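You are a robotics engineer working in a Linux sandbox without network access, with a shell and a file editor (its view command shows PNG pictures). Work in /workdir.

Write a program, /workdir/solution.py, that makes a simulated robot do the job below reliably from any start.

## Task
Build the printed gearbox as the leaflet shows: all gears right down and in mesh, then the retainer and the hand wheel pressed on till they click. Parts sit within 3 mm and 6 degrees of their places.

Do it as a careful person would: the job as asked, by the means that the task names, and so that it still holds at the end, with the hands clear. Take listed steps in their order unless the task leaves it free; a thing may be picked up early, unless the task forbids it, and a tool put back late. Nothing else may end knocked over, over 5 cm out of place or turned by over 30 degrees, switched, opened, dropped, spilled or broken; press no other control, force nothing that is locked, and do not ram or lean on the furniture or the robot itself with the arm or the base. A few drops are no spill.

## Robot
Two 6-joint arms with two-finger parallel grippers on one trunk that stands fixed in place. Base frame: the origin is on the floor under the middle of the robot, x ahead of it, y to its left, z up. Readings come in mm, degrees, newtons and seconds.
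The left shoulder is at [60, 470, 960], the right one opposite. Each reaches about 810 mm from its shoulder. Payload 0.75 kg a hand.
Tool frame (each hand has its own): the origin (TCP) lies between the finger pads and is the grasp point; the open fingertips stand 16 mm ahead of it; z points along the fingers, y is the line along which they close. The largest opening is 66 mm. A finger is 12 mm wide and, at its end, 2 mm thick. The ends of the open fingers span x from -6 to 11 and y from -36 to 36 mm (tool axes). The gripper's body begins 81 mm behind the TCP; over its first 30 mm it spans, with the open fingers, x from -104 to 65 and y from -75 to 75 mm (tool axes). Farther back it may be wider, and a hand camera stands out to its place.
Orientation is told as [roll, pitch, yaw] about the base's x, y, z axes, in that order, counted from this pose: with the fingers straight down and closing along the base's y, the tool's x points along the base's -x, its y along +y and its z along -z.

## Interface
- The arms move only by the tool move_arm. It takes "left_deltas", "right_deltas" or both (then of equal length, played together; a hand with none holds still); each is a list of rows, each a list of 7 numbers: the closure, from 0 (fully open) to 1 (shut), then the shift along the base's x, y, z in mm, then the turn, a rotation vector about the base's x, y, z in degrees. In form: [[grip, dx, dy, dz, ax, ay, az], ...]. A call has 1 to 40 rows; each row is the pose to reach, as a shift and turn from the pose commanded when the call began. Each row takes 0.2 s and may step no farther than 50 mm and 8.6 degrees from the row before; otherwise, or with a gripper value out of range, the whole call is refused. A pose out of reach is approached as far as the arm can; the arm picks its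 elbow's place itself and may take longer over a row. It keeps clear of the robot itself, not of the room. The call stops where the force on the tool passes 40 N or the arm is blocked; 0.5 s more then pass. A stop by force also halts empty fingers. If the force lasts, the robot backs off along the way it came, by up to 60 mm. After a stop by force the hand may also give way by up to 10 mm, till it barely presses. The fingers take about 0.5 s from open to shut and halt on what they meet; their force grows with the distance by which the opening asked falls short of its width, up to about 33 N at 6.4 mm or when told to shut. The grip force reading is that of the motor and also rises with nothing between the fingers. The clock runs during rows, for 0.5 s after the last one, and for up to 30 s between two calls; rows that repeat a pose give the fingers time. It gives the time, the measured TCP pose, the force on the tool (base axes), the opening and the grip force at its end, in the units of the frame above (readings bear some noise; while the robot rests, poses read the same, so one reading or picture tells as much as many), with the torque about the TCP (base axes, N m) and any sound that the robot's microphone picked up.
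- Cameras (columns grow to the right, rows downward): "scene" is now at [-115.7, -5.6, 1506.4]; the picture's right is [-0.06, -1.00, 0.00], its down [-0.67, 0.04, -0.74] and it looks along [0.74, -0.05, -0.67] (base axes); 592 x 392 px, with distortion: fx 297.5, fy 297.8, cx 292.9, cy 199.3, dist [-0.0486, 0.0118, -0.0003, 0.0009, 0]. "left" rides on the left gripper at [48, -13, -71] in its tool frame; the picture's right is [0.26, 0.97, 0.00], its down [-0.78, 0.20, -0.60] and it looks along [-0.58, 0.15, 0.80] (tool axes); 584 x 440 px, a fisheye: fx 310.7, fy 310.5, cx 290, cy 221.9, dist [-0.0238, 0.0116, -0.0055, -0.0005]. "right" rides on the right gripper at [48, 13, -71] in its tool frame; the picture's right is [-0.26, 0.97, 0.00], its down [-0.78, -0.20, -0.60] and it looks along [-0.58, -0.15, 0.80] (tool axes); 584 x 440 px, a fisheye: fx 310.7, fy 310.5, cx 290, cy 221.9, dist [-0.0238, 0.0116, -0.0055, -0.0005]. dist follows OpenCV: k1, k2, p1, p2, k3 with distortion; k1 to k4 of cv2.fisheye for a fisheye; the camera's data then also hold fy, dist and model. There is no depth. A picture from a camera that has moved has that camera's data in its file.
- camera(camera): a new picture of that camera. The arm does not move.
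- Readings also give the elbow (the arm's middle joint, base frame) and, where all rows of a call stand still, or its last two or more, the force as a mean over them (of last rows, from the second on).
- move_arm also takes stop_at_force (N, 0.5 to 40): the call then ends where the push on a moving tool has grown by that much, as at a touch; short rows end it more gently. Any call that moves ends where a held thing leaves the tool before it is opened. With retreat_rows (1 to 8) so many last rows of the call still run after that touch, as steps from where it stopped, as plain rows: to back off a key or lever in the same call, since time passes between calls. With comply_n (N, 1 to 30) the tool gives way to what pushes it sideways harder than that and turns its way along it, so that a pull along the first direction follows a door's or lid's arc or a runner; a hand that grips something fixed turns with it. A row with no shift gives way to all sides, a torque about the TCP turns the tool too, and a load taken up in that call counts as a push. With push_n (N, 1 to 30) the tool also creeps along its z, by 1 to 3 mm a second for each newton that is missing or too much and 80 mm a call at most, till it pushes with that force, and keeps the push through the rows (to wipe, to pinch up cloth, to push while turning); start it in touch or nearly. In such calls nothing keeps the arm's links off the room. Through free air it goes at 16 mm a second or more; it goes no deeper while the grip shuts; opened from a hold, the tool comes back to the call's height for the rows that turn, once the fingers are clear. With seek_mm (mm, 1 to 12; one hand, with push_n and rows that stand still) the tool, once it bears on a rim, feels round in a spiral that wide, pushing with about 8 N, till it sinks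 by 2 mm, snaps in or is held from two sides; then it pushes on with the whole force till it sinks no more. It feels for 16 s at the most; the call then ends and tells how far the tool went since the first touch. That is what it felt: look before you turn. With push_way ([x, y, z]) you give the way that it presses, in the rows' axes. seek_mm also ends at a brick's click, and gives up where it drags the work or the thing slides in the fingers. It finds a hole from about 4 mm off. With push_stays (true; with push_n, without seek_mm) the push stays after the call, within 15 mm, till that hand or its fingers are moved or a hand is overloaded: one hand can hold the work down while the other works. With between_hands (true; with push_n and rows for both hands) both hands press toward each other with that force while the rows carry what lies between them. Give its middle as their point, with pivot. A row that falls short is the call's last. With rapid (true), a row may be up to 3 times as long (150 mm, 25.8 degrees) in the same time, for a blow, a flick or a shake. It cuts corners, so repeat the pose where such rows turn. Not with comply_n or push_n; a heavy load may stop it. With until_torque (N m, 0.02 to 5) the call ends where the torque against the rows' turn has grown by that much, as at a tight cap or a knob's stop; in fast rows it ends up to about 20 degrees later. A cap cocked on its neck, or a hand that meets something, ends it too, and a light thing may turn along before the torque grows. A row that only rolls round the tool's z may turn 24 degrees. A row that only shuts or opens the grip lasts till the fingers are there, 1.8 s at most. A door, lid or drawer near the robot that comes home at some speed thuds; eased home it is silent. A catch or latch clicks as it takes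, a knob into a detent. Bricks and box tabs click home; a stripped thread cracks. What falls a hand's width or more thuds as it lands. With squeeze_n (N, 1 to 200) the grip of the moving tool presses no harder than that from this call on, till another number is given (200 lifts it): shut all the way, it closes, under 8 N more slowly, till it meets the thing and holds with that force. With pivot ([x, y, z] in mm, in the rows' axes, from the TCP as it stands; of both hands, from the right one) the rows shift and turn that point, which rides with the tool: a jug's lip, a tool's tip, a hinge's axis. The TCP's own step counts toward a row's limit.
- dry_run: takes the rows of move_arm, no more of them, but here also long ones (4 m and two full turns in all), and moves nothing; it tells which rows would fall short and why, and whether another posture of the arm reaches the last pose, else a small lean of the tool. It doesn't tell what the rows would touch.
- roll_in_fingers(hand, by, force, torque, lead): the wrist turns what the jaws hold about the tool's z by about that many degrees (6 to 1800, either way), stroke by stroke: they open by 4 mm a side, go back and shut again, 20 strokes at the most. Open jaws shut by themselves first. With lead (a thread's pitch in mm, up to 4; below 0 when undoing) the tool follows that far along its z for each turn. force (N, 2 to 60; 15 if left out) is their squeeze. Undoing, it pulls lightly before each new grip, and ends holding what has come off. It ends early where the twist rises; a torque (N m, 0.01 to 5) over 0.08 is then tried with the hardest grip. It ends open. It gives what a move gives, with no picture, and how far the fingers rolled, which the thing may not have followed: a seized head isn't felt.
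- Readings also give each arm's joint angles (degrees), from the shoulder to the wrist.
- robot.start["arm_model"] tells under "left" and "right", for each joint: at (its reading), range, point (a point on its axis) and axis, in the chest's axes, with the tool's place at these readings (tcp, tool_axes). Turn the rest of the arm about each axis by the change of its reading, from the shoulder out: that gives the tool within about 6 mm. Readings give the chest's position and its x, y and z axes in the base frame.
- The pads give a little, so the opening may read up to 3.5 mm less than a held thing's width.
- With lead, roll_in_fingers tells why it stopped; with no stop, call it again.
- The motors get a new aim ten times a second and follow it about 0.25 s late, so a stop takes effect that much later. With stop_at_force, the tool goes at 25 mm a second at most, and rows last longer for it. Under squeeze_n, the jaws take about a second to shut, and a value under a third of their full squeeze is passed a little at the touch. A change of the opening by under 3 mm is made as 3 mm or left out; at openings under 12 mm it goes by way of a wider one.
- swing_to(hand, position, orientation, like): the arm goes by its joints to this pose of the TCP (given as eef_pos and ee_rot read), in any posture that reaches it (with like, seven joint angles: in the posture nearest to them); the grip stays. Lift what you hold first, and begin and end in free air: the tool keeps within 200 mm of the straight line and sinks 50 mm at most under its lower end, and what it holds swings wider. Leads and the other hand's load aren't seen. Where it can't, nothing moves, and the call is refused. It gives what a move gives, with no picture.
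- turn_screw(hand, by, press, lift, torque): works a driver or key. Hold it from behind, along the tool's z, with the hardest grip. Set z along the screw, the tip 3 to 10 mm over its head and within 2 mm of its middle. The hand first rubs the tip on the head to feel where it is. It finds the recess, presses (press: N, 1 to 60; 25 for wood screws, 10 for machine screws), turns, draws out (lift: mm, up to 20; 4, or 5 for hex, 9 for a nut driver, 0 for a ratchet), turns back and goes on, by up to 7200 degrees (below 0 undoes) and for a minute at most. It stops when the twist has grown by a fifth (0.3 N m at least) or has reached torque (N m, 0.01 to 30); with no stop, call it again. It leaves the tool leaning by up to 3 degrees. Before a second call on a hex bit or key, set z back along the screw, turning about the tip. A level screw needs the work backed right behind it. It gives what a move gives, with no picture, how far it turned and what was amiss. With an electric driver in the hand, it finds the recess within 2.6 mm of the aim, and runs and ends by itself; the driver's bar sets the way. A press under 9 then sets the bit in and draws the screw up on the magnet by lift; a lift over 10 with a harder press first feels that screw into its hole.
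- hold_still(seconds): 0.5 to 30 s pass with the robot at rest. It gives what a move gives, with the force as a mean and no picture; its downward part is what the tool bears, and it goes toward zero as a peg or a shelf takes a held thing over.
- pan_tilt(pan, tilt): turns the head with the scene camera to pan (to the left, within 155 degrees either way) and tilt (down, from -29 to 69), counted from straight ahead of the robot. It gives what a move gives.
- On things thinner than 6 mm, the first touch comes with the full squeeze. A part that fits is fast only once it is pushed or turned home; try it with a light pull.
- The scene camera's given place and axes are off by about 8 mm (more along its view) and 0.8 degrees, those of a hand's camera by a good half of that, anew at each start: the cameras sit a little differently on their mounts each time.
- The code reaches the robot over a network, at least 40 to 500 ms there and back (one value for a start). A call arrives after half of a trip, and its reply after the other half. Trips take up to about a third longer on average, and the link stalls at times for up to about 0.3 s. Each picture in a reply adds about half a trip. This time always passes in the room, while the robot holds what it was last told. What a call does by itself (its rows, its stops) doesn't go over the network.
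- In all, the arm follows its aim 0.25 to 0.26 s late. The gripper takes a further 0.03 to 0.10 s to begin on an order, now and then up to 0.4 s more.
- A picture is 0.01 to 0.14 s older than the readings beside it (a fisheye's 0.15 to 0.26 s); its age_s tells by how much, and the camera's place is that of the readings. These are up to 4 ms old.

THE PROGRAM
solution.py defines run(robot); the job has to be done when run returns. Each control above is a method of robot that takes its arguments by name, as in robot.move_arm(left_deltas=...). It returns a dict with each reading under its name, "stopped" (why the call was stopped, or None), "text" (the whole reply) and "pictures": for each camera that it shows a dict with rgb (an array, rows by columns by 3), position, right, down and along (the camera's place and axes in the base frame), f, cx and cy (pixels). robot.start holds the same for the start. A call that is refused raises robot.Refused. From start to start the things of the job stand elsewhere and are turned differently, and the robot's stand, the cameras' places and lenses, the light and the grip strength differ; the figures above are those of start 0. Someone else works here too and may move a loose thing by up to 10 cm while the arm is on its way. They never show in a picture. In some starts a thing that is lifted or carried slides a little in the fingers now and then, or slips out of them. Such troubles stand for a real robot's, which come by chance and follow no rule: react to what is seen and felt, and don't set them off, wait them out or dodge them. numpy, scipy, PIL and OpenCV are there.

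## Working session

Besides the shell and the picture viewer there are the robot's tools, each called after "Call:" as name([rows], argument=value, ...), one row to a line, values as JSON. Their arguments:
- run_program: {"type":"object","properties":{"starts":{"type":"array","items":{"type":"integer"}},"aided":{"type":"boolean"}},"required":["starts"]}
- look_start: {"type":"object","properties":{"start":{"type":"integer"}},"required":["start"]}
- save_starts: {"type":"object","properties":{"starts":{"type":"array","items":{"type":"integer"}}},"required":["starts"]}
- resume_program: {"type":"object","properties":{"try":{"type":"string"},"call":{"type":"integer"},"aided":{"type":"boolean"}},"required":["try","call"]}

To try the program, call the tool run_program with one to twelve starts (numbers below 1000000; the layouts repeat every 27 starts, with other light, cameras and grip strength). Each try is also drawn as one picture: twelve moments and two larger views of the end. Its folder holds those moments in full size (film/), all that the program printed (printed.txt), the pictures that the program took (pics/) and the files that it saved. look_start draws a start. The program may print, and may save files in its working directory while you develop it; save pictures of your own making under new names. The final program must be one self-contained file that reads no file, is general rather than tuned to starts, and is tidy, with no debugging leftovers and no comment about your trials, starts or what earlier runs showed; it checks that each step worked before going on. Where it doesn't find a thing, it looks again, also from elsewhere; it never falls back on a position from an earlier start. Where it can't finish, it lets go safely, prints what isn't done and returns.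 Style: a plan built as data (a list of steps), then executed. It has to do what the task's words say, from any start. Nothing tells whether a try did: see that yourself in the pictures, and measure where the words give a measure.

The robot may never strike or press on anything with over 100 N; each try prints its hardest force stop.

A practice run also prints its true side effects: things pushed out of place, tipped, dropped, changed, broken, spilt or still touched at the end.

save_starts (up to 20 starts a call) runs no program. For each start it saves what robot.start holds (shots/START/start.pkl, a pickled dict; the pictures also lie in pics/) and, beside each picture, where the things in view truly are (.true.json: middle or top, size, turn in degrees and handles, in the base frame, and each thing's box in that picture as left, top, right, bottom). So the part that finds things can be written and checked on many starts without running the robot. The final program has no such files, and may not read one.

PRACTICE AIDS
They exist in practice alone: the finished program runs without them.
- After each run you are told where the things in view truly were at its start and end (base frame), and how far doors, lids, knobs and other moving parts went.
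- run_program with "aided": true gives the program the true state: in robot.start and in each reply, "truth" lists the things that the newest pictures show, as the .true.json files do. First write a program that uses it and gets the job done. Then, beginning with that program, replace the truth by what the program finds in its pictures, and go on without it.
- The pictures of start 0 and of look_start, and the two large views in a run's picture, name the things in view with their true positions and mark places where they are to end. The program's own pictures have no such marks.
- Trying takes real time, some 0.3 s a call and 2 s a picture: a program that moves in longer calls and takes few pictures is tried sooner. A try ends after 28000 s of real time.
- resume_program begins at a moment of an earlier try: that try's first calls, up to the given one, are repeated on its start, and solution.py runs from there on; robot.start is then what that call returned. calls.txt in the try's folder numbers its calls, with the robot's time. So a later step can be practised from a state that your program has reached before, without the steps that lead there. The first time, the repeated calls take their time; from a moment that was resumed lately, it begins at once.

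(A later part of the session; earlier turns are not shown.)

View /workdir/dev/final_ends.png

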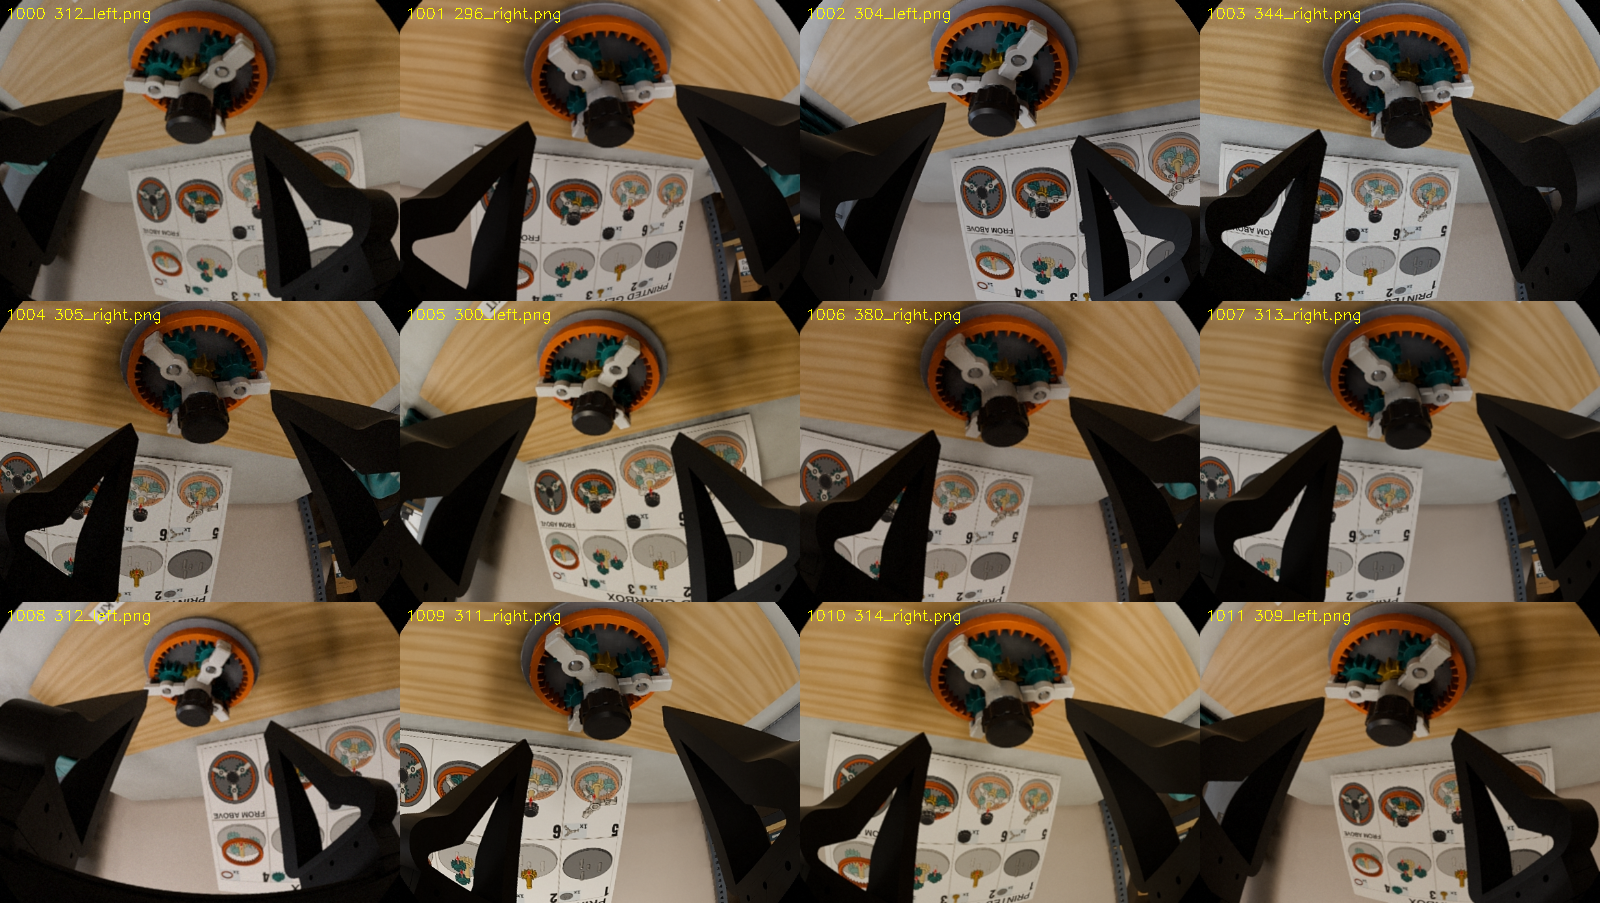

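View /workdir/runs/036_start1003/film.png

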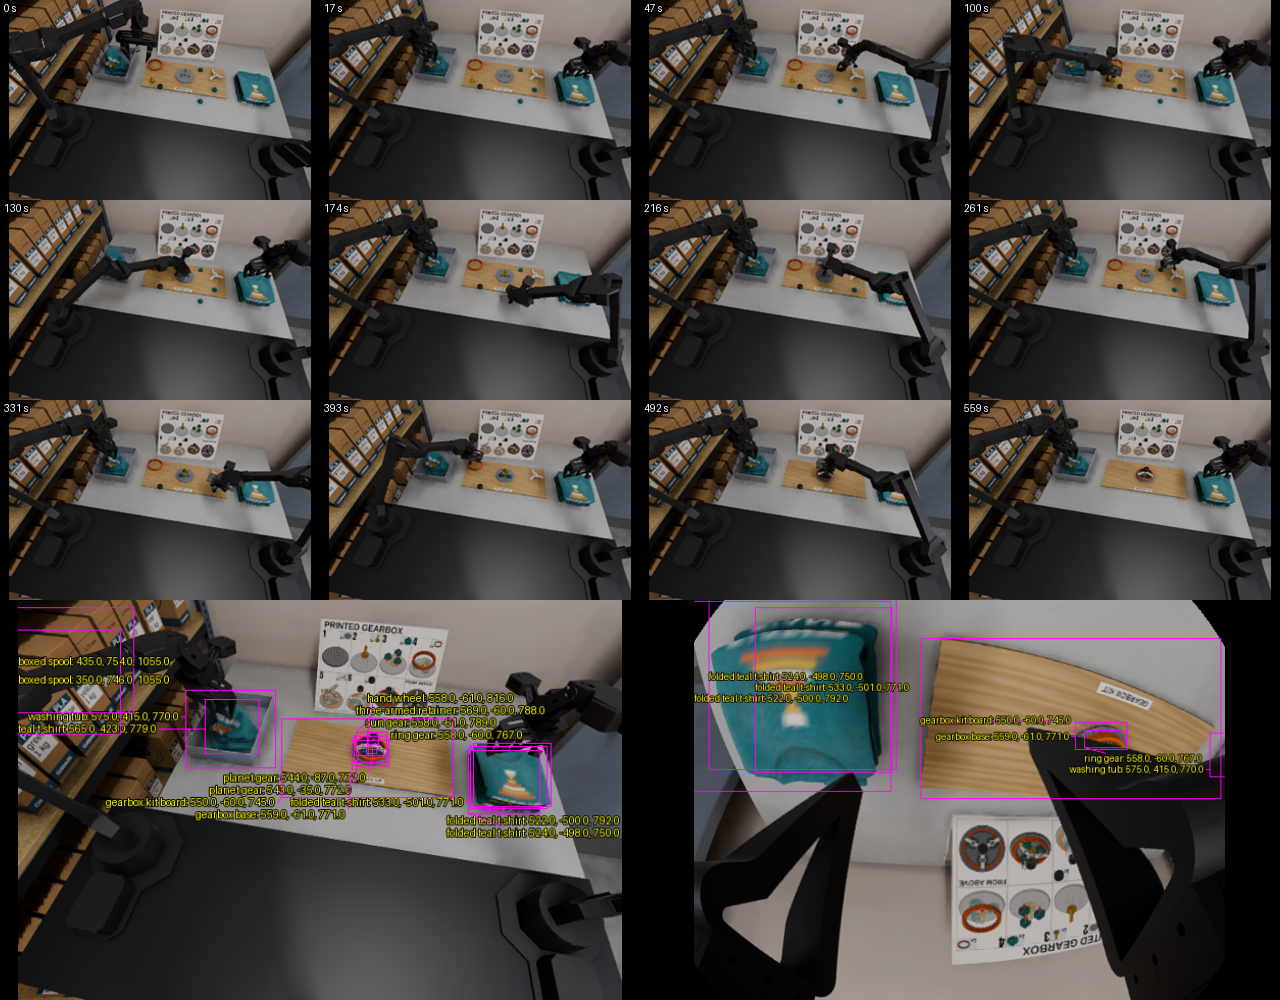

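Call:
run_program(starts=[1012,1013,1014,1015,1016,1017,1018,1019,1020,1021,1022,1023])

```text
start 1012: the program ran to its end; ended at 594 s after 301 calls; force stops 0; side effects: none; picture: runs/037_start1012/film.png
truly, at the start (base frame, mm): sun gear middle [442.0, 246.0, 779.0], turned -65.0 degrees; planet gear middle [446.0, -93.0, 762.0], turned -35.0 degrees; planet gear middle [472.0, -155.0, 762.0], turned -73.0 degrees; planet gear middle [628.0, -65.0, 762.0], turned -56.0 degrees; ring gear middle [610.0, 256.0, 757.0], turned 10.0 degrees; three-armed retainer middle [600.0, -157.0, 763.0], turned -70.0 degrees; hand wheel middle [418.0, 173.0, 757.0], turned 31.0 degrees; gearbox base middle [555.0, 40.0, 771.0], turned -90.0 degrees; gearbox kit board middle [550.0, 40.0, 745.0], turned -90.0 degrees; teal t-shirt middle [565.0, 523.0, 779.0], its own corners (two of the hem, then the upper outer ends) [[561.0, 443.0, 746.0], [542.0, 519.0, 745.0], [664.0, 540.0, 745.0], [492.0, 463.0, 747.0]], the middle of its top edge [618.0, 614.0, 745.0], 17% lying open; washing tub middle [575.0, 515.0, 770.0], turned 0.0 degrees; folded teal t-shirt middle [522.0, -400.0, 792.0], turned -90.0 degrees
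truly, at the end (base frame, mm): sun gear middle [557.0, 40.0, 789.0], turned -91.0 degrees; planet gear middle [587.0, 38.0, 772.0], turned 6.0 degrees; planet gear middle [544.0, 67.0, 772.0], turned -24.0 degrees; planet gear middle [541.0, 15.0, 772.0], turned -52.0 degrees; ring gear middle [558.0, 39.0, 767.0], turned -26.0 degrees; three-armed retainer middle [552.0, 50.0, 788.0], turned 26.0 degrees; hand wheel middle [557.0, 40.0, 816.0], turned 121.0 degrees; folded teal t-shirt middle [522.0, -400.0, 792.0], turned -90.0 degrees; folded teal t-shirt middle [533.0, -401.0, 771.0], turned -89.0 degrees; folded teal t-shirt middle [524.0, -398.0, 750.0], turned -91.0 degrees; teal t-shirt middle [565.0, 523.0, 779.0], its own corners (two of the hem, then the upper outer ends) [[561.0, 443.0, 746.0], [542.0, 519.0, 745.0], [664.0, 540.0, 745.0], [492.0, 463.0, 747.0]], the middle of its top edge [618.0, 614.0, 745.0], 17% lying open; washing tub middle [575.0, 515.0, 770.0], turned 0.0 degrees; gearbox base middle [557.0, 40.0, 771.0], turned -94.0 degrees; gearbox kit board middle [550.0, 40.0, 745.0], turned -90.0 degrees
The gearbox is built.

start 1013: the program ran to its end; ended at 497 s after 253 calls; force stops 0; side effects: none; picture: runs/037_start1013/film.png
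truly, at the start (base frame, mm): sun gear middle [449.0, 134.0, 779.0], turned -145.0 degrees; planet gear middle [427.0, -126.0, 762.0], turned 100.0 degrees; planet gear middle [468.0, -270.0, 762.0], turned 164.0 degrees; planet gear middle [628.0, -165.0, 762.0], turned -56.0 degrees; ring gear middle [610.0, 140.0, 757.0], turned 109.0 degrees; three-armed retainer middle [600.0, -257.0, 763.0], turned -70.0 degrees; hand wheel middle [441.0, 37.0, 759.0], turned -47.0 degrees; gearbox base middle [555.0, -60.0, 771.0], turned -90.0 degrees; gearbox kit board middle [550.0, -60.0, 745.0], turned -90.0 degrees; folded teal t-shirt middle [522.0, -500.0, 792.0], turned -90.0 degrees; folded teal t-shirt middle [533.0, -501.0, 771.0], turned -89.0 degrees; folded teal t-shirt middle [524.0, -498.0, 750.0], turned -91.0 degrees
truly, at the end (base frame, mm): sun gear middle [554.0, -61.0, 789.0], turned -137.0 degrees; planet gear middle [584.0, -61.0, 772.0], turned 94.0 degrees; planet gear middle [540.0, -87.0, 772.0], turned -143.0 degrees; planet gear middle [539.0, -36.0, 772.0], turned -56.0 degrees; ring gear middle [555.0, -61.0, 767.0], turned 58.0 degrees; three-armed retainer middle [565.0, -61.0, 788.0], turned -89.0 degrees; hand wheel middle [554.0, -61.0, 816.0], turned -64.0 degrees; folded teal t-shirt middle [522.0, -500.0, 792.0], turned -90.0 degrees; teal t-shirt middle [565.0, 423.0, 779.0], its own corners (two of the hem, then the upper outer ends) [[561.0, 343.0, 746.0], [542.0, 419.0, 745.0], [664.0, 440.0, 745.0], [492.0, 363.0, 747.0]], the middle of its top edge [618.0, 514.0, 745.0], 17% lying open; folded teal t-shirt middle [533.0, -501.0, 771.0], turned -89.0 degrees; washing tub middle [575.0, 415.0, 770.0], turned 0.0 degrees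; folded teal t-shirt middle [524.0, -498.0, 750.0], turned -91.0 degrees; gearbox base middle [554.0, -61.0, 771.0], turned -89.0 degrees; boxed spool middle [350.0, 746.0, 1055.0], turned 0.0 degrees; gearbox kit board middle [550.0, -60.0, 745.0], turned -90.0 degrees; boxed spool middle [435.0, 754.0, 1055.0], turned 0.0 degrees
The gearbox is built.

start 1014: the program ran to its end; ended at 545 s after 267 calls; force stops 0; side effects: none; picture: runs/037_start1014/film.png
truly, at the start (base frame, mm): sun gear middle [402.0, 103.0, 773.0], turned -131.0 degrees; planet gear middle [487.0, -165.0, 762.0], turned -71.0 degrees; planet gear middle [472.0, -255.0, 762.0], turned -73.0 degrees; planet gear middle [628.0, -165.0, 762.0], turned -56.0 degrees; ring gear middle [590.0, 120.0, 757.0], turned -86.0 degrees; three-armed retainer middle [600.0, -257.0, 763.0], turned -70.0 degrees; hand wheel middle [478.0, 58.0, 759.0], turned -90.0 degrees; folded teal t-shirt middle [522.0, -500.0, 792.0], turned -90.0 degrees; folded teal t-shirt middle [533.0, -501.0, 771.0], turned -89.0 degrees; folded teal t-shirt middle [524.0, -498.0, 750.0], turned -91.0 degrees; gearbox base middle [555.0, -60.0, 771.0], turned -90.0 degrees
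truly, at the end (base frame, mm): sun gear middle [557.0, -60.0, 789.0], turned -124.0 degrees; planet gear middle [542.0, -33.0, 772.0], turned -45.0 degrees; planet gear middle [541.0, -86.0, 772.0], turned -71.0 degrees; planet gear middle [586.0, -60.0, 772.0], turned -42.0 degrees; ring gear middle [558.0, -59.0, 767.0], turned -129.0 degrees; three-armed retainer middle [567.0, -60.0, 788.0], turned -91.0 degrees; hand wheel middle [557.0, -60.0, 816.0], turned -94.0 degrees; teal t-shirt middle [565.0, 423.0, 779.0], its own corners (two of the hem, then the upper outer ends) [[561.0, 343.0, 746.0], [542.0, 419.0, 745.0], [664.0, 440.0, 745.0], [492.0, 363.0, 747.0]], the middle of its top edge [618.0, 514.0, 745.0], 17% lying open; folded teal t-shirt middle [522.0, -500.0, 792.0], turned -90.0 degrees; folded teal t-shirt middle [533.0, -501.0, 771.0], turned -89.0 degrees; washing tub middle [575.0, 415.0, 770.0], turned 0.0 degrees; folded teal t-shirt middle [524.0, -498.0, 750.0], turned -91.0 degrees; gearbox base middle [556.0, -60.0, 771.0], turned -91.0 degrees; gearbox kit board middle [550.0, -60.0, 745.0], turned -90.0 degrees; boxed spool middle [435.0, 754.0, 1055.0], turned 0.0 degrees; boxed spool middle [520.0, 753.0, 1055.0], turned 0.0 degrees
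The gearbox is built.

start 1015: the program ran to its end; ended at 705 s after 283 calls; force stops 0; side effects: none; picture: runs/037_start1015/film.png
truly, at the start (base frame, mm): sun gear middle [404.0, 158.0, 769.0], turned -60.0 degrees; planet gear middle [417.0, -124.0, 759.0], turned 124.0 degrees; planet gear middle [472.0, -205.0, 762.0], turned -73.0 degrees; planet gear middle [628.0, -115.0, 762.0], turned -56.0 degrees; ring gear middle [595.0, 125.0, 757.0], turned 96.0 degrees; three-armed retainer middle [600.0, -207.0, 763.0], turned -70.0 degrees; hand wheel middle [478.0, 108.0, 759.0], turned -90.0 degrees; folded teal t-shirt middle [522.0, -450.0, 792.0], turned -90.0 degrees; folded teal t-shirt middle [533.0, -451.0, 771.0], turned -89.0 degrees; folded teal t-shirt middle [524.0, -448.0, 750.0], turned -91.0 degrees
truly, at the end (base frame, mm): sun gear middle [554.0, -8.0, 789.0], turned -93.0 degrees; planet gear middle [538.0, -33.0, 772.0], turned 163.0 degrees; planet gear middle [584.0, -10.0, 772.0], turned 14.0 degrees; planet gear middle [540.0, 18.0, 772.0], turned -47.0 degrees; ring gear middle [555.0, -9.0, 767.0], turned 98.0 degrees; three-armed retainer middle [549.0, 2.0, 788.0], turned 27.0 degrees; hand wheel middle [554.0, -8.0, 816.0], turned -115.0 degrees; folded teal t-shirt middle [522.0, -450.0, 792.0], turned -90.0 degrees; folded teal t-shirt middle [533.0, -451.0, 771.0], turned -89.0 degrees; folded teal t-shirt middle [524.0, -448.0, 750.0], turned -91.0 degrees; teal t-shirt middle [565.0, 473.0, 779.0], its own corners (two of the hem, then the upper outer ends) [[561.0, 393.0, 746.0], [542.0, 469.0, 745.0], [664.0, 490.0, 745.0], [492.0, 413.0, 747.0]], the middle of its top edge [618.0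, 564.0, 745.0], 17% lying open; washing tub middle [575.0, 465.0, 770.0], turned 0.0 degrees; gearbox base middle [554.0, -8.0, 771.0], turned -93.0 degrees
The gearbox is built.

start 1016: the program ran to its end; ended at 639 s after 284 calls; force stops 0; side effects: none; picture: runs/037_start1016/film.png
truly, at the start (base frame, mm): sun gear middle [484.0, 160.0, 779.0], turned 4.0 degrees; planet gear middle [406.0, -89.0, 757.0], turned 55.0 degrees; planet gear middle [472.0, -205.0, 762.0], turned -73.0 degrees; planet gear middle [628.0, -115.0, 762.0], turned -56.0 degrees; ring gear middle [606.0, 163.0, 757.0], turned 46.0 degrees; three-armed retainer middle [600.0, -206.0, 763.0], turned -70.0 degrees; hand wheel middle [417.0, 132.0, 756.0], turned -149.0 degrees; folded teal t-shirt middle [522.0, -450.0, 792.0], turned -90.0 degrees; folded teal t-shirt middle [533.0, -451.0, 771.0], turned -89.0 degrees; folded teal t-shirt middle [525.0, -447.0, 750.0], turned -91.0 degrees; gearbox base middle [555.0, -10.0, 771.0], turned -90.0 degrees
truly, at the end (base frame, mm): sun gear middle [568.0, -15.0, 789.0], turned -24.0 degrees; planet gear middle [551.0, 9.0, 772.0], turned -101.0 degrees; planet gear middle [556.0, -43.0, 772.0], turned -39.0 degrees; planet gear middle [598.0, -13.0, 772.0], turned 18.0 degrees; ring gear middle [569.0, -17.0, 767.0], turned 45.0 degrees; three-armed retainer middle [562.0, -7.0, 788.0], turned 35.0 degrees; hand wheel middle [568.0, -15.0, 816.0], turned -29.0 degrees; folded teal t-shirt middle [522.0, -450.0, 792.0], turned -90.0 degrees; folded teal t-shirt middle [533.0, -451.0, 771.0], turned -89.0 degrees; folded teal t-shirt middle [525.0, -447.0, 750.0], turned -91.0 degrees; teal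 t-shirt middle [565.0, 474.0, 779.0], its own corners (two of the hem, then the upper outer ends) [[560.0, 393.0, 746.0], [542.0, 469.0, 745.0], [663.0, 490.0, 745.0], [492.0, 413.0, 747.0]], the middle of its top edge [618.0, 564.0, 745.0], 17% lying open; washing tub middle [575.0, 465.0, 770.0], turned 0.0 degrees; gearbox base middle [568.0, -16.0, 771.0], turned -85.0 degrees
The gearbox is built.

start 1017: the program ran to its end; ended at 653 s after 313 calls; force stops 0; side effects: none; picture: runs/037_start1017/film.png
truly, at the start (base frame, mm): sun gear middle [355.0, 154.0, 752.0], turned -50.0 degrees; planet gear middle [436.0, -180.0, 762.0], turned -136.0 degrees; planet gear middle [472.0, -255.0, 762.0], turned -73.0 degrees; planet gear middle [628.0, -165.0, 762.0], turned -56.0 degrees; ring gear middle [584.0, 154.0, 757.0], turned -109.0 degrees; three-armed retainer middle [600.0, -257.0, 763.0], turned -70.0 degrees; hand wheel middle [461.0, 88.0, 759.0], turned 56.0 degrees; gearbox base middle [555.0, -60.0, 771.0], turned -90.0 degrees; gearbox kit board middle [550.0, -60.0, 745.0], turned -90.0 degrees
truly, at the end (base frame, mm): sun gear middle [554.0, -60.0, 789.0], turned -92.0 degrees; planet gear middle [584.0, -61.0, 772.0], turned -104.0 degrees; planet gear middle [539.0, -86.0, 772.0], turned -15.0 degrees; planet gear middle [540.0, -34.0, 772.0], turned -74.0 degrees; ring gear middle [554.0, -59.0, 767.0], turned -170.0 degrees; three-armed retainer middle [565.0, -60.0, 788.0], turned -91.0 degrees; hand wheel middle [554.0, -60.0, 816.0], turned 55.0 degrees; teal t-shirt middle [565.0, 423.0, 779.0], its own corners (two of the hem, then the upper outer ends) [[561.0, 343.0, 746.0], [542.0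, 419.0, 745.0], [664.0, 440.0, 745.0], [492.0, 363.0, 747.0]], the middle of its top edge [618.0, 514.0, 745.0], 17% lying open; folded teal t-shirt middle [522.0, -500.0, 792.0], turned -90.0 degrees; folded teal t-shirt middle [533.0, -501.0, 771.0], turned -89.0 degrees; washing tub middle [575.0, 415.0, 770.0], turned 0.0 degrees; folded teal t-shirt middle [524.0, -498.0, 750.0], turned -91.0 degrees; gearbox base middle [554.0, -60.0, 771.0], turned -91.0 degrees; gearbox kit board middle [550.0, -60.0, 745.0], turned -90.0 degrees
The gearbox is built.

start 1018: the program ran to its end; ended at 628 s after 274 calls; force stops 0; side effects: none; picture: runs/037_start1018/film.png
truly, at the start (base frame, mm): sun gear middle [472.0, 145.0, 779.0], turned -79.0 degrees; planet gear middle [413.0, -167.0, 758.0], turned 36.0 degrees; planet gear middle [415.0, -255.0, 758.0], turned -176.0 degrees; planet gear middle [619.0, -156.0, 762.0], turned -18.0 degrees; ring gear middle [625.0, 162.0, 757.0], turned 83.0 degrees; three-armed retainer middle [600.0, -257.0, 763.0], turned -70.0 degrees; hand wheel middle [468.0, 70.0, 759.0], turned -81.0 degrees; folded teal t-shirt middle [522.0, -500.0, 792.0], turned -90.0 degrees; folded teal t-shirt middle [533.0, -501.0, 771.0], turned -89.0 degrees; folded teal t-shirt middle [524.0, -498.0, 750.0], turned -91.0 degrees
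truly, at the end (base frame, mm): sun gear middle [554.0, -58.0, 789.0], turned -112.0 degrees; planet gear middle [540.0, -32.0, 772.0], turned -144.0 degrees; planet gear middle [539.0, -83.0, 772.0], turned -144.0 degrees; planet gear middle [584.0, -58.0, 772.0], turned -26.0 degrees; ring gear middle [554.0, -59.0, 767.0], turned 16.0 degrees; three-armed retainer middle [565.0, -58.0, 788.0], turned -91.0 degrees; hand wheel middle [554.0, -58.0, 816.0], turned -95.0 degrees; teal t-shirt middle [565.0, 423.0, 779.0], its own corners (two of the hem, then the upper outer ends) [[561.0, 343.0, 746.0], [542.0, 419.0, 745.0], [664.0, 440.0, 745.0], [492.0, 363.0, 747.0]], the middle of its top edge [618.0, 514.0, 745.0], 17% lying open; folded teal t-shirt middle [522.0, -500.0, 792.0], turned -90.0 degrees; folded teal t-shirt middle [533.0, -501.0, 771.0], turned -89.0 degrees; washing tub middle [575.0, 415.0, 770.0], turned 0.0 degrees; folded teal t-shirt middle [524.0, -498.0, 750.0], turned -91.0 degrees; gearbox base middle [554.0, -58.0, 771.0], turned -91.0 degrees; boxed spool middle [350.0, 746.0, 1055.0], turned 0.0 degrees; gearbox kit board middle [550.0, -60.0, 745.0], turned -90.0 degrees; boxed spool middle [435.0, 754.0, 1055.0], turned 0.0 degrees
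The gearbox is built.

start 1019: the program ran to its end; ended at 541 s after 259 calls; force stops 0; side effects: none; picture: runs/037_start1019/film.png
truly, at the start (base frame, mm): sun gear middle [455.0, 131.0, 779.0], turned 135.0 degrees; planet gear middle [475.0, -175.0, 762.0], turned -90.0 degrees; planet gear middle [472.0, -255.0, 762.0], turned -73.0 degrees; planet gear middle [628.0, -165.0, 762.0], turned -56.0 degrees; ring gear middle [580.0, 85.0, 757.0], turned -178.0 degrees; three-armed retainer middle [600.0, -256.0, 763.0], turned -70.0 degrees; hand wheel middle [478.0, 58.0, 759.0], turned -90.0 degrees; folded teal t-shirt middle [522.0, -500.0, 792.0], turned -90.0 degrees; folded teal t-shirt middle [533.0, -501.0, 771.0], turned -89.0 degrees; folded teal t-shirt middle [525.0, -497.0, 750.0], turned -91.0 degrees
truly, at the end (base frame, mm): sun gear middle [555.0, -60.0, 789.0], turned 155.0 degrees; planet gear middle [585.0, -60.0, 772.0], turned -81.0 degrees; planet gear middle [540.0, -86.0, 772.0], turned -80.0 degrees; planet gear middle [541.0, -34.0, 772.0], turned -83.0 degrees; ring gear middle [557.0, -60.0, 767.0], turned 177.0 degrees; three-armed retainer middle [566.0, -60.0, 788.0], turned -91.0 degrees; hand wheel middle [555.0, -60.0, 816.0], turned -94.0 degrees; teal t-shirt middle [565.0, 424.0, 779.0], its own corners (two of the hem, then the upper outer ends) [[560.0, 343.0, 746.0], [542.0, 419.0, 745.0], [663.0, 440.0, 745.0], [492.0, 363.0, 747.0]], the middle of its top edge [618.0, 514.0, 745.0], 17% lying open; folded teal t-shirt middle [522.0, -500.0, 792.0], turned -90.0 degrees; folded teal t-shirt middle [533.0, -501.0, 771.0], turned -89.0 degrees; washing tub middle [575.0, 415.0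, 770.0], turned 0.0 degrees; folded teal t-shirt middle [525.0, -497.0, 750.0], turned -91.0 degrees; gearbox base middle [555.0, -60.0, 771.0], turned -91.0 degrees; gearbox kit board middle [550.0, -60.0, 745.0], turned -90.0 degrees
The gearbox is built.

start 1020: the program ran to its end; ended at 480 s after 261 calls; force stops 0; side effects: none; picture: runs/037_start1020/film.png
truly, at the start (base frame, mm): sun gear middle [472.0, 245.0, 779.0], turned -79.0 degrees; planet gear middle [475.0, -75.0, 762.0], turned -90.0 degrees; planet gear middle [472.0, -155.0, 762.0], turned -73.0 degrees; planet gear middle [628.0, -65.0, 762.0], turned -56.0 degrees; ring gear middle [577.0, 245.0, 757.0], turned -111.0 degrees; three-armed retainer middle [600.0, -157.0, 763.0], turned -70.0 degrees; hand wheel middle [448.0, 172.0, 759.0], turned -14.0 degrees; teal t-shirt middle [565.0, 523.0, 779.0], its own corners (two of the hem, then the upper outer ends) [[561.0, 443.0, 746.0], [542.0, 519.0, 745.0], [664.0, 540.0, 745.0], [492.0, 463.0, 747.0]], the middle of its top edge [618.0, 614.0, 745.0], 17% lying open; folded teal t-shirt middle [522.0, -400.0, 792.0], turned -90.0 degrees; washing tub middle [575.0, 515.0, 770.0], turned 0.0 degrees; folded teal t-shirt middle [533.0, -401.0, 771.0], turned -89.0 degrees; folded teal t-shirt middle [524.0, -398.0, 750.0], turned -91.0 degrees; gearbox base middle [555.0, 40.0, 771.0], turned -90.0 degrees; gearbox kit board middle [550.0, 40.0, 745.0], turned -90.0 degrees
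truly, at the end (base frame, mm): sun gear middle [557.0, 41.0, 789.0], turned -101.0 degrees; planet gear middle [587.0, 40.0, 772.0], turned -96.0 degrees; planet gear middle [543.0, 67.0, 772.0], turned -38.0 degrees; planet gear middle [541.0, 16.0, 772.0], turned -37.0 degrees; ring gear middle [558.0, 41.0, 767.0], turned -119.0 degrees; three-armed retainer middle [552.0, 50.0, 788.0], turned 28.0 degrees; hand wheel middle [557.0, 41.0, 816.0], turned -4.0 degrees; folded teal t-shirt middle [522.0, -400.0, 792.0], turned -90.0 degrees; folded teal t-shirt middle [533.0, -401.0, 771.0], turned -89.0 degrees; folded teal t-shirt middle [524.0, -398.0, 750.0], turned -91.0 degrees; teal t-shirt middle [565.0, 523.0, 779.0], its own corners (two of the hem, then the upper outer ends) [[561.0, 443.0, 746.0], [542.0, 519.0, 745.0], [664.0, 540.0, 745.0], [492.0, 463.0, 747.0]], the middle of its top edge [618.0, 614.0, 745.0], 17% lying open; washing tub middle [575.0, 515.0, 770.0], turned 0.0 degrees; gearbox base middle [557.0, 41.0, 771.0], turned -91.0 degrees; gearbox kit board middle [550.0, 40.0, 745.0], turned -90.0 degrees
The gearbox is built.

start 1021: the program ran to its end; ended at 492 s after 268 calls; force stops 0; side effects: none; picture: runs/037_start1021/film.png
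truly, at the start (base frame, mm): sun gear middle [466.0, 118.0, 779.0], turned -78.0 degrees; planet gear middle [395.0, -142.0, 752.0], turned 146.0 degrees; planet gear middle [414.0, -242.0, 758.0], turned 132.0 degrees; planet gear middle [628.0, -165.0, 762.0], turned -56.0 degrees; ring gear middle [599.0, 158.0, 757.0], turned -155.0 degrees; three-armed retainer middle [600.0, -256.0, 763.0], turned -70.0 degrees; hand wheel middle [451.0, 49.0, 759.0], turned -10.0 degrees; teal t-shirt middle [565.0, 424.0, 779.0], its own corners (two of the hem, then the upper outer ends) [[560.0, 343.0, 746.0], [542.0, 419.0, 745.0], [663.0, 440.0, 745.0], [492.0, 363.0, 747.0]], the middle of its top edge [618.0, 514.0, 745.0], 17% lying open; washing tub middle [575.0, 415.0, 770.0], turned 0.0 degrees; gearbox base middle [555.0, -60.0, 771.0], turned -90.0 degrees; gearbox kit board middle [550.0, -60.0, 745.0], turned -90.0 degrees
truly, at the end (base frame, mm): sun gear middle [556.0, -61.0, 789.0], turned -77.0 degrees; planet gear middle [586.0, -62.0, 772.0], turned 146.0 degrees; planet gear middle [540.0, -86.0, 772.0], turned 147.0 degrees; planet gear middle [541.0, -35.0, 772.0], turned -61.0 degrees; ring gear middle [555.0, -62.0, 767.0], turned 143.0 degrees; three-armed retainer middle [567.0, -61.0, 788.0], turned -92.0 degrees; hand wheel middle [556.0, -61.0, 816.0], turned -10.0 degrees; teal t-shirt middle [565.0, 424.0, 779.0], its own corners (two of the hem, then the upper outer ends) [[560.0, 343.0, 746.0], [542.0, 419.0, 745.0], [663.0, 440.0, 745.0], [492.0, 363.0, 747.0]], the middle of its top edge [618.0, 514.0, 745.0], 17% lying open; folded teal t-shirt middle [522.0, -500.0, 792.0], turned -90.0 degrees; folded teal t-shirt middle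 [533.0, -501.0, 771.0], turned -89.0 degrees; washing tub middle [575.0, 415.0, 770.0], turned 0.0 degrees; folded teal t-shirt middle [525.0, -497.0, 750.0], turned -91.0 degrees; gearbox base middle [556.0, -61.0, 771.0], turned -91.0 degrees; boxed spool middle [350.0, 746.0, 1055.0], turned 0.0 degrees; gearbox kit board middle [550.0, -60.0, 745.0], turned -90.0 degrees; boxed spool middle [435.0, 754.0, 1055.0], turned 0.0 degrees
The gearbox is built.

start 1022: the program ran to its end; ended at 524 s after 285 calls; force stops 0; side effects: none; picture: runs/037_start1022/film.png
truly, at the start (base frame, mm): sun gear middle [444.0, 110.0, 779.0], turned 23.0 degrees; planet gear middle [397.0, -150.0, 752.0], turned -88.0 degrees; planet gear middle [472.0, -255.0, 762.0], turned -73.0 degrees; planet gear middle [628.0, -165.0, 762.0], turned -56.0 degrees; ring gear middle [571.0, 91.0, 757.0], turned 5.0 degrees; three-armed retainer middle [600.0, -257.0, 763.0], turned -70.0 degrees; hand wheel middle [478.0, 58.0, 759.0], turned -90.0 degrees; gearbox base middle [555.0, -60.0, 771.0], turned -90.0 degrees; gearbox kit board middle [550.0, -60.0, 745.0], turned -90.0 degrees; teal t-shirt middle [565.0, 423.0, 779.0], its own corners (two of the hem, then the upper outer ends) [[561.0, 343.0, 746.0], [542.0, 419.0, 745.0], [664.0, 440.0, 745.0], [492.0, 363.0, 747.0]], the middle of its top edge [618.0, 514.0, 745.0], 17% lying open; washing tub middle [575.0, 415.0, 770.0], turned 0.0 degrees
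truly, at the end (base frame, mm): sun gear middle [559.0, -61.0, 789.0], turned 33.0 degrees; planet gear middle [543.0, -35.0, 772.0], turned -77.0 degrees; planet gear middle [543.0, -87.0, 772.0], turned -47.0 degrees; planet gear middle [588.0, -61.0, 772.0], turned -77.0 degrees; ring gear middle [558.0, -61.0, 767.0], turned -1.0 degrees; three-armed retainer middle [569.0, -61.0, 788.0], turned -89.0 degrees; hand wheel middle [559.0, -61.0, 816.0], turned -95.0 degrees; teal t-shirt middle [565.0, 423.0, 779.0], its own corners (two of the hem, then the upper outer ends) [[561.0, 343.0, 746.0], [542.0, 419.0, 745.0], [664.0, 440.0, 745.0], [492.0, 363.0, 747.0]], the middle of its top edge [618.0, 514.0, 745.0], 17% lying open; folded teal t-shirt middle [522.0, -500.0, 792.0], turned -90.0 degrees; folded teal t-shirt middle [533.0, -501.0, 771.0], turned -89.0 degrees; washing tub middle [575.0, 415.0, 770.0], turned 0.0 degrees; folded teal t-shirt middle [524.0, -498.0, 750.0], turned -91.0 degrees; gearbox base middle [558.0, -61.0, 771.0], turned -89.0 degrees; gearbox kit board middle [550.0, -60.0, 745.0], turned -90.0 degrees
The gearbox is built.

start 1023: the program ran to its end; ended at 532 s after 282 calls; force stops 0; side effects: none; picture: runs/037_start1023/film.png
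truly, at the start (base frame, mm): sun gear middle [439.0, 93.0, 779.0], turned 138.0 degrees; planet gear middle [442.0, -141.0, 762.0], turned 32.0 degrees; planet gear middle [472.0, -255.0, 762.0], turned -73.0 degrees; planet gear middle [628.0, -165.0, 762.0], turned -56.0 degrees; ring gear middle [625.0, 92.0, 757.0], turned 89.0 degrees; three-armed retainer middle [600.0, -256.0, 763.0], turned -70.0 degrees; hand wheel middle [496.0, 73.0, 759.0], turned -169.0 degrees; gearbox base middle [555.0, -60.0, 771.0], turned -90.0 degrees; gearbox kit board middle [550.0, -60.0, 745.0], turned -90.0 degrees
truly, at the end (base frame, mm): sun gear middle [557.0, -60.0, 789.0], turned 124.0 degrees; planet gear middle [542.0, -34.0, 772.0], turned 41.0 degrees; planet gear middle [543.0, -86.0, 772.0], turned -73.0 degrees; planet gear middle [587.0, -60.0, 772.0], turned -77.0 degrees; ring gear middle [559.0, -60.0, 767.0], turned 80.0 degrees; three-armed retainer middle [568.0, -60.0, 788.0], turned -89.0 degrees; hand wheel middle [557.0, -60.0, 816.0], turned 167.0 degrees; teal t-shirt middle [565.0, 424.0, 779.0], its own corners (two of the hem, then the upper outer ends) [[560.0, 343.0, 746.0], [542.0, 419.0, 745.0], [663.0, 440.0, 745.0], [492.0, 363.0, 747.0]], the middle of its top edge [618.0, 514.0, 745.0], 17% lying open; folded teal t-shirt middle [522.0, -500.0, 792.0], turned -90.0 degrees; folded teal t-shirt middle [533.0, -501.0, 771.0], turned -89.0 degrees; washing tub middle [575.0, 415.0, 770.0], turned 0.0 degrees; folded teal t-shirt middle [525.0, -497.0, 750.0], turned -91.0 degrees; gearbox base middle [557.0, -60.0, 771.0], turned -89.0 degrees; boxed spool middle [350.0, 746.0, 1055.0], turned 0.0 degrees; gearbox kit board middle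 [550.0, -60.0, 745.0], turned -90.0 degrees; boxed spool middle [435.0, 754.0, 1055.0], turned 0.0 degrees
The gearbox is built.
```

Call:
run_program(starts=[1024,1025,1026])

```text
start 1024: the program ran to its end; ended at 500 s after 274 calls; force stops 0; side effects: none; picture: runs/038_start1024/film.png
truly, at the start (base frame, mm): sun gear middle [399.0, 246.0, 769.0], turned -41.0 degrees; planet gear middle [427.0, -83.0, 762.0], turned -175.0 degrees; planet gear middle [439.0, -156.0, 762.0], turned 72.0 degrees; planet gear middle [628.0, -65.0, 762.0], turned -56.0 degrees; ring gear middle [590.0, 220.0, 757.0], turned -86.0 degrees; three-armed retainer middle [600.0, -156.0, 763.0], turned -70.0 degrees; hand wheel middle [476.0, 203.0, 759.0], turned 93.0 degrees; folded teal t-shirt middle [522.0, -400.0, 792.0], turned -90.0 degrees; folded teal t-shirt middle [533.0, -401.0, 771.0], turned -89.0 degrees; folded teal t-shirt middle [525.0, -397.0, 750.0], turned -91.0 degrees; gearbox base middle [555.0, 40.0, 771.0], turned -90.0 degrees; gearbox kit board middle [550.0, 40.0, 745.0], turned -90.0 degrees
truly, at the end (base frame, mm): sun gear middle [555.0, 43.0, 789.0], turned -66.0 degrees; planet gear middle [585.0, 42.0, 772.0], turned -133.0 degrees; planet gear middle [542.0, 70.0, 772.0], turned 105.0 degrees; planet gear middle [539.0, 18.0, 772.0], turned -43.0 degrees; ring gear middle [556.0, 44.0, 767.0], turned -122.0 degrees; three-armed retainer middle [550.0, 53.0, 788.0], turned 28.0 degrees; hand wheel middle [555.0, 43.0, 816.0], turned 81.0 degrees; folded teal t-shirt middle [522.0, -400.0, 792.0], turned -90.0 degrees; folded teal t-shirt middle [533.0, -401.0, 771.0], turned -89.0 degrees; folded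 teal t-shirt middle [525.0, -397.0, 750.0], turned -91.0 degrees; teal t-shirt middle [565.0, 524.0, 779.0], its own corners (two of the hem, then the upper outer ends) [[560.0, 443.0, 746.0], [542.0, 519.0, 745.0], [663.0, 540.0, 745.0], [492.0, 463.0, 747.0]], the middle of its top edge [618.0, 614.0, 745.0], 17% lying open; washing tub middle [575.0, 515.0, 770.0], turned 0.0 degrees; gearbox base middle [555.0, 43.0, 771.0], turned -92.0 degrees; gearbox kit board middle [550.0, 40.0, 745.0], turned -90.0 degrees
The gearbox is built.

start 1025: the program ran to its end; ended at 611 s after 314 calls; force stops 0; side effects: none; picture: runs/038_start1025/film.png
truly, at the start (base frame, mm): sun gear middle [398.0, 150.0, 769.0], turned 84.0 degrees; planet gear middle [405.0, -120.0, 752.0], turned -57.0 degrees; planet gear middle [429.0, -268.0, 762.0], turned -83.0 degrees; planet gear middle [628.0, -165.0, 762.0], turned -56.0 degrees; ring gear middle [598.0, 139.0, 757.0], turned 136.0 degrees; three-armed retainer middle [600.0, -257.0, 763.0], turned -70.0 degrees; hand wheel middle [454.0, 29.0, 759.0], turned 124.0 degrees; gearbox base middle [555.0, -60.0, 771.0], turned -90.0 degrees; gearbox kit board middle [550.0, -60.0, 745.0], turned -90.0 degrees; folded teal t-shirt middle [522.0, -500.0, 792.0], turned -90.0 degrees; folded teal t-shirt middle [533.0, -501.0, 771.0], turned -89.0 degrees; folded teal t-shirt middle [524.0, -498.0, 750.0], turned -91.0 degrees; teal t-shirt middle [565.0, 423.0, 779.0], its own corners (two of the hem, then the upper outer ends) [[561.0, 343.0, 746.0], [542.0, 419.0, 745.0], [664.0, 440.0, 745.0], [492.0, 363.0, 747.0]], the middle of its top edge [618.0, 514.0, 745.0], 17% lying open; washing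 tub middle [575.0, 415.0, 770.0], turned 0.0 degrees
truly, at the end (base frame, mm): sun gear middle [554.0, -66.0, 789.0], turned 84.0 degrees; planet gear middle [584.0, -66.0, 772.0], turned -39.0 degrees; planet gear middle [539.0, -91.0, 772.0], turned -68.0 degrees; planet gear middle [539.0, -40.0, 772.0], turned -68.0 degrees; ring gear middle [554.0, -66.0, 767.0], turned 73.0 degrees; three-armed retainer middle [565.0, -65.0, 788.0], turned -90.0 degrees; hand wheel middle [554.0, -66.0, 816.0], turned 110.0 degrees; teal t-shirt middle [565.0, 423.0, 779.0], its own corners (two of the hem, then the upper outer ends) [[561.0, 343.0, 746.0], [542.0, 419.0, 745.0], [664.0, 440.0, 745.0], [492.0, 363.0, 747.0]], the middle of its top edge [618.0, 514.0, 745.0], 17% lying open; folded teal t-shirt middle [522.0, -500.0, 792.0], turned -90.0 degrees; washing tub middle [575.0, 415.0, 770.0], turned 0.0 degrees; folded teal t-shirt middle [533.0, -501.0, 771.0], turned -89.0 degrees; folded teal t-shirt middle [524.0, -498.0, 750.0], turned -91.0 degrees; gearbox base middle [554.0, -65.0, 771.0], turned -90.0 degrees; gearbox kit board middle [550.0, -60.0, 745.0], turned -90.0 degrees; boxed spool middle [350.0, 746.0, 1055.0], turned 0.0 degrees; boxed spool middle [435.0, 754.0, 1055.0], turned 0.0 degrees
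The gearbox is built.

start 1026: the program ran to its end; ended at 566 s after 309 calls; force stops 0; side effects: none; picture: runs/038_start1026/film.png
truly, at the start (base frame, mm): sun gear middle [436.0, 169.0, 779.0], turned -7.0 degrees; planet gear middle [387.0, -122.0, 752.0], turned -24.0 degrees; planet gear middle [472.0, -205.0, 762.0], turned -73.0 degrees; planet gear middle [628.0, -115.0, 762.0], turned -56.0 degrees; ring gear middle [629.0, 146.0, 757.0], turned -101.0 degrees; three-armed retainer middle [600.0, -207.0, 763.0], turned -70.0 degrees; hand wheel middle [477.0, 90.0, 759.0], turned -55.0 degrees; gearbox base middle [555.0, -10.0, 771.0], turned -90.0 degrees; gearbox kit board middle [550.0, -10.0, 745.0], turned -90.0 degrees
truly, at the end (base frame, mm): sun gear middle [558.0, -14.0, 789.0], turned -37.0 degrees; planet gear middle [542.0, 12.0, 772.0], turned 26.0 degrees; planet gear middle [588.0, -13.0, 772.0], turned -6.0 degrees; planet gear middle [544.0, -40.0, 772.0], turned -4.0 degrees; ring gear middle [558.0, -13.0, 767.0], turned -106.0 degrees; three-armed retainer middle [552.0, -4.0, 788.0], turned 31.0 degrees; hand wheel middle [558.0, -14.0, 816.0], turned -84.0 degrees; folded teal t-shirt middle [522.0, -450.0, 792.0], turned -90.0 degrees; folded teal t-shirt middle [533.0, -451.0, 771.0], turned -89.0 degrees; folded teal t-shirt middle [524.0, -448.0, 750.0], turned -91.0 degrees; teal t-shirt middle [565.0, 473.0, 779.0], its own corners (two of the hem, then the upper outer ends) [[561.0, 393.0, 746.0], [542.0, 469.0, 745.0], [664.0, 490.0, 745.0], [492.0, 413.0, 747.0]], the middle of its top edge [618.0, 564.0, 745.0], 17% lying open; washing tub middle [575.0, 465.0, 770.0], turned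 0.0 degrees; gearbox base middle [558.0, -14.0, 771.0], turned -88.0 degrees
The gearbox is built.
```

```bash
cd /workdir; python3 - <<'E'
import glob, cv2, numpy as np, os
tiles=[]
for d in sorted(glob.glob('runs/037_*')+glob.glob('runs/038_*')):
    ps=sorted(p for p in glob.glob(d+'/pics/*.png') if 'scene' not in p)
    im=cv2.imread(ps[-1])[0:260,130:450]
    im=np.ascontiguousarray(im)
    cv2.putText(im,d[-4:],(5,250),0,0.6,(0,255,255),2)
    tiles.append(im)
cv2.imwrite('dev/final_ends2.png',np.vstack([np.hstack(tiles[i:i+5]) for i in (0,5,10)]))
E
cmp solution.py runs/038_start1026/solution.py && echo same; grep -nE "open\(|pickle|truth|imwrite|imread|_RESUME" solution.py; grep -n "print(" solution.py
```

```text
same
1922:            print(f"Stopped: {trouble}. Not done: {'; '.join(undone) or 'nothing'}.")
1924:    print("The gearbox is built.")
```

View /workdir/dev/final_ends2.png

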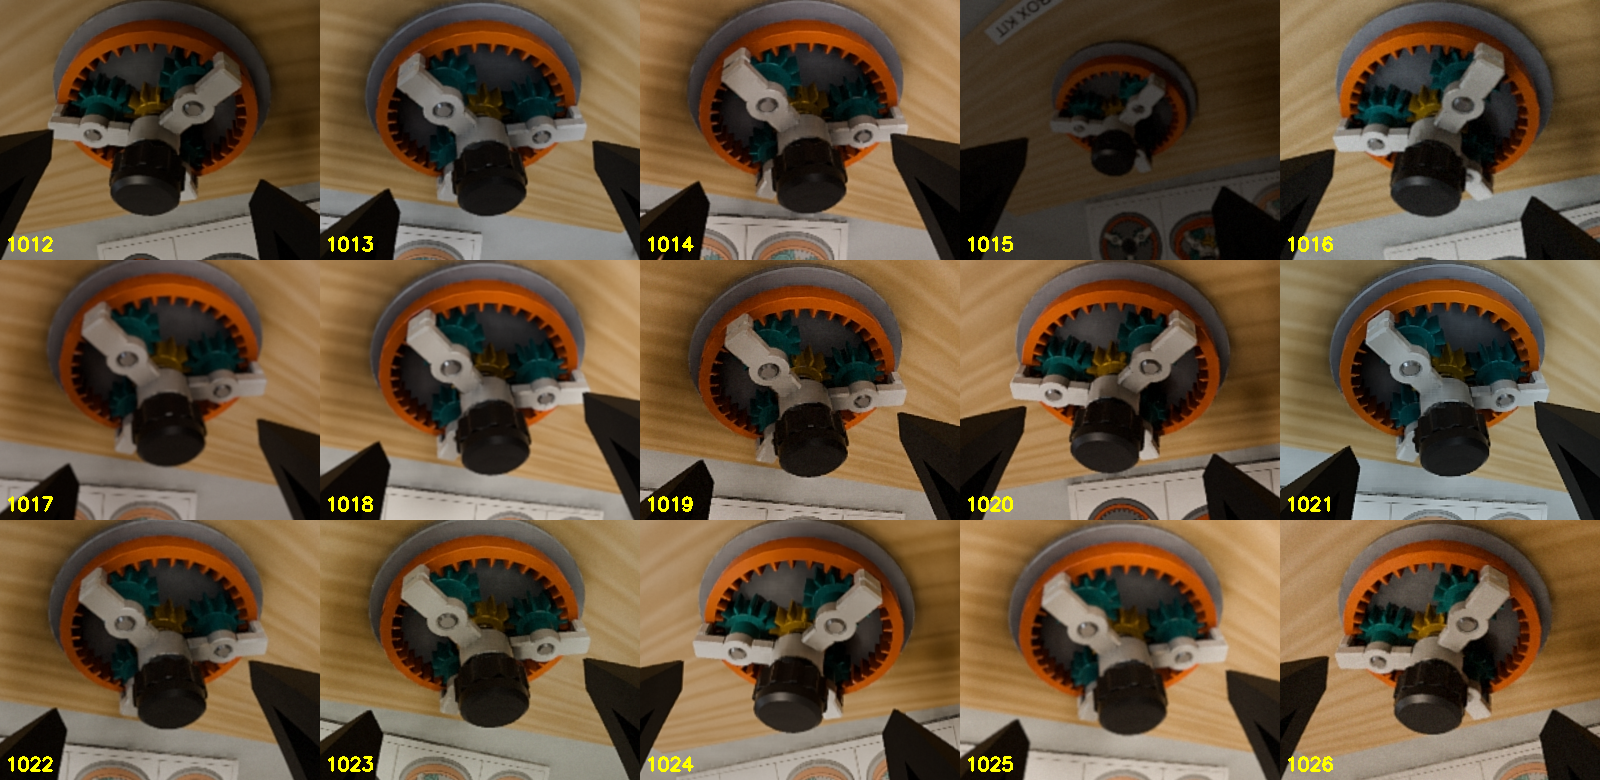

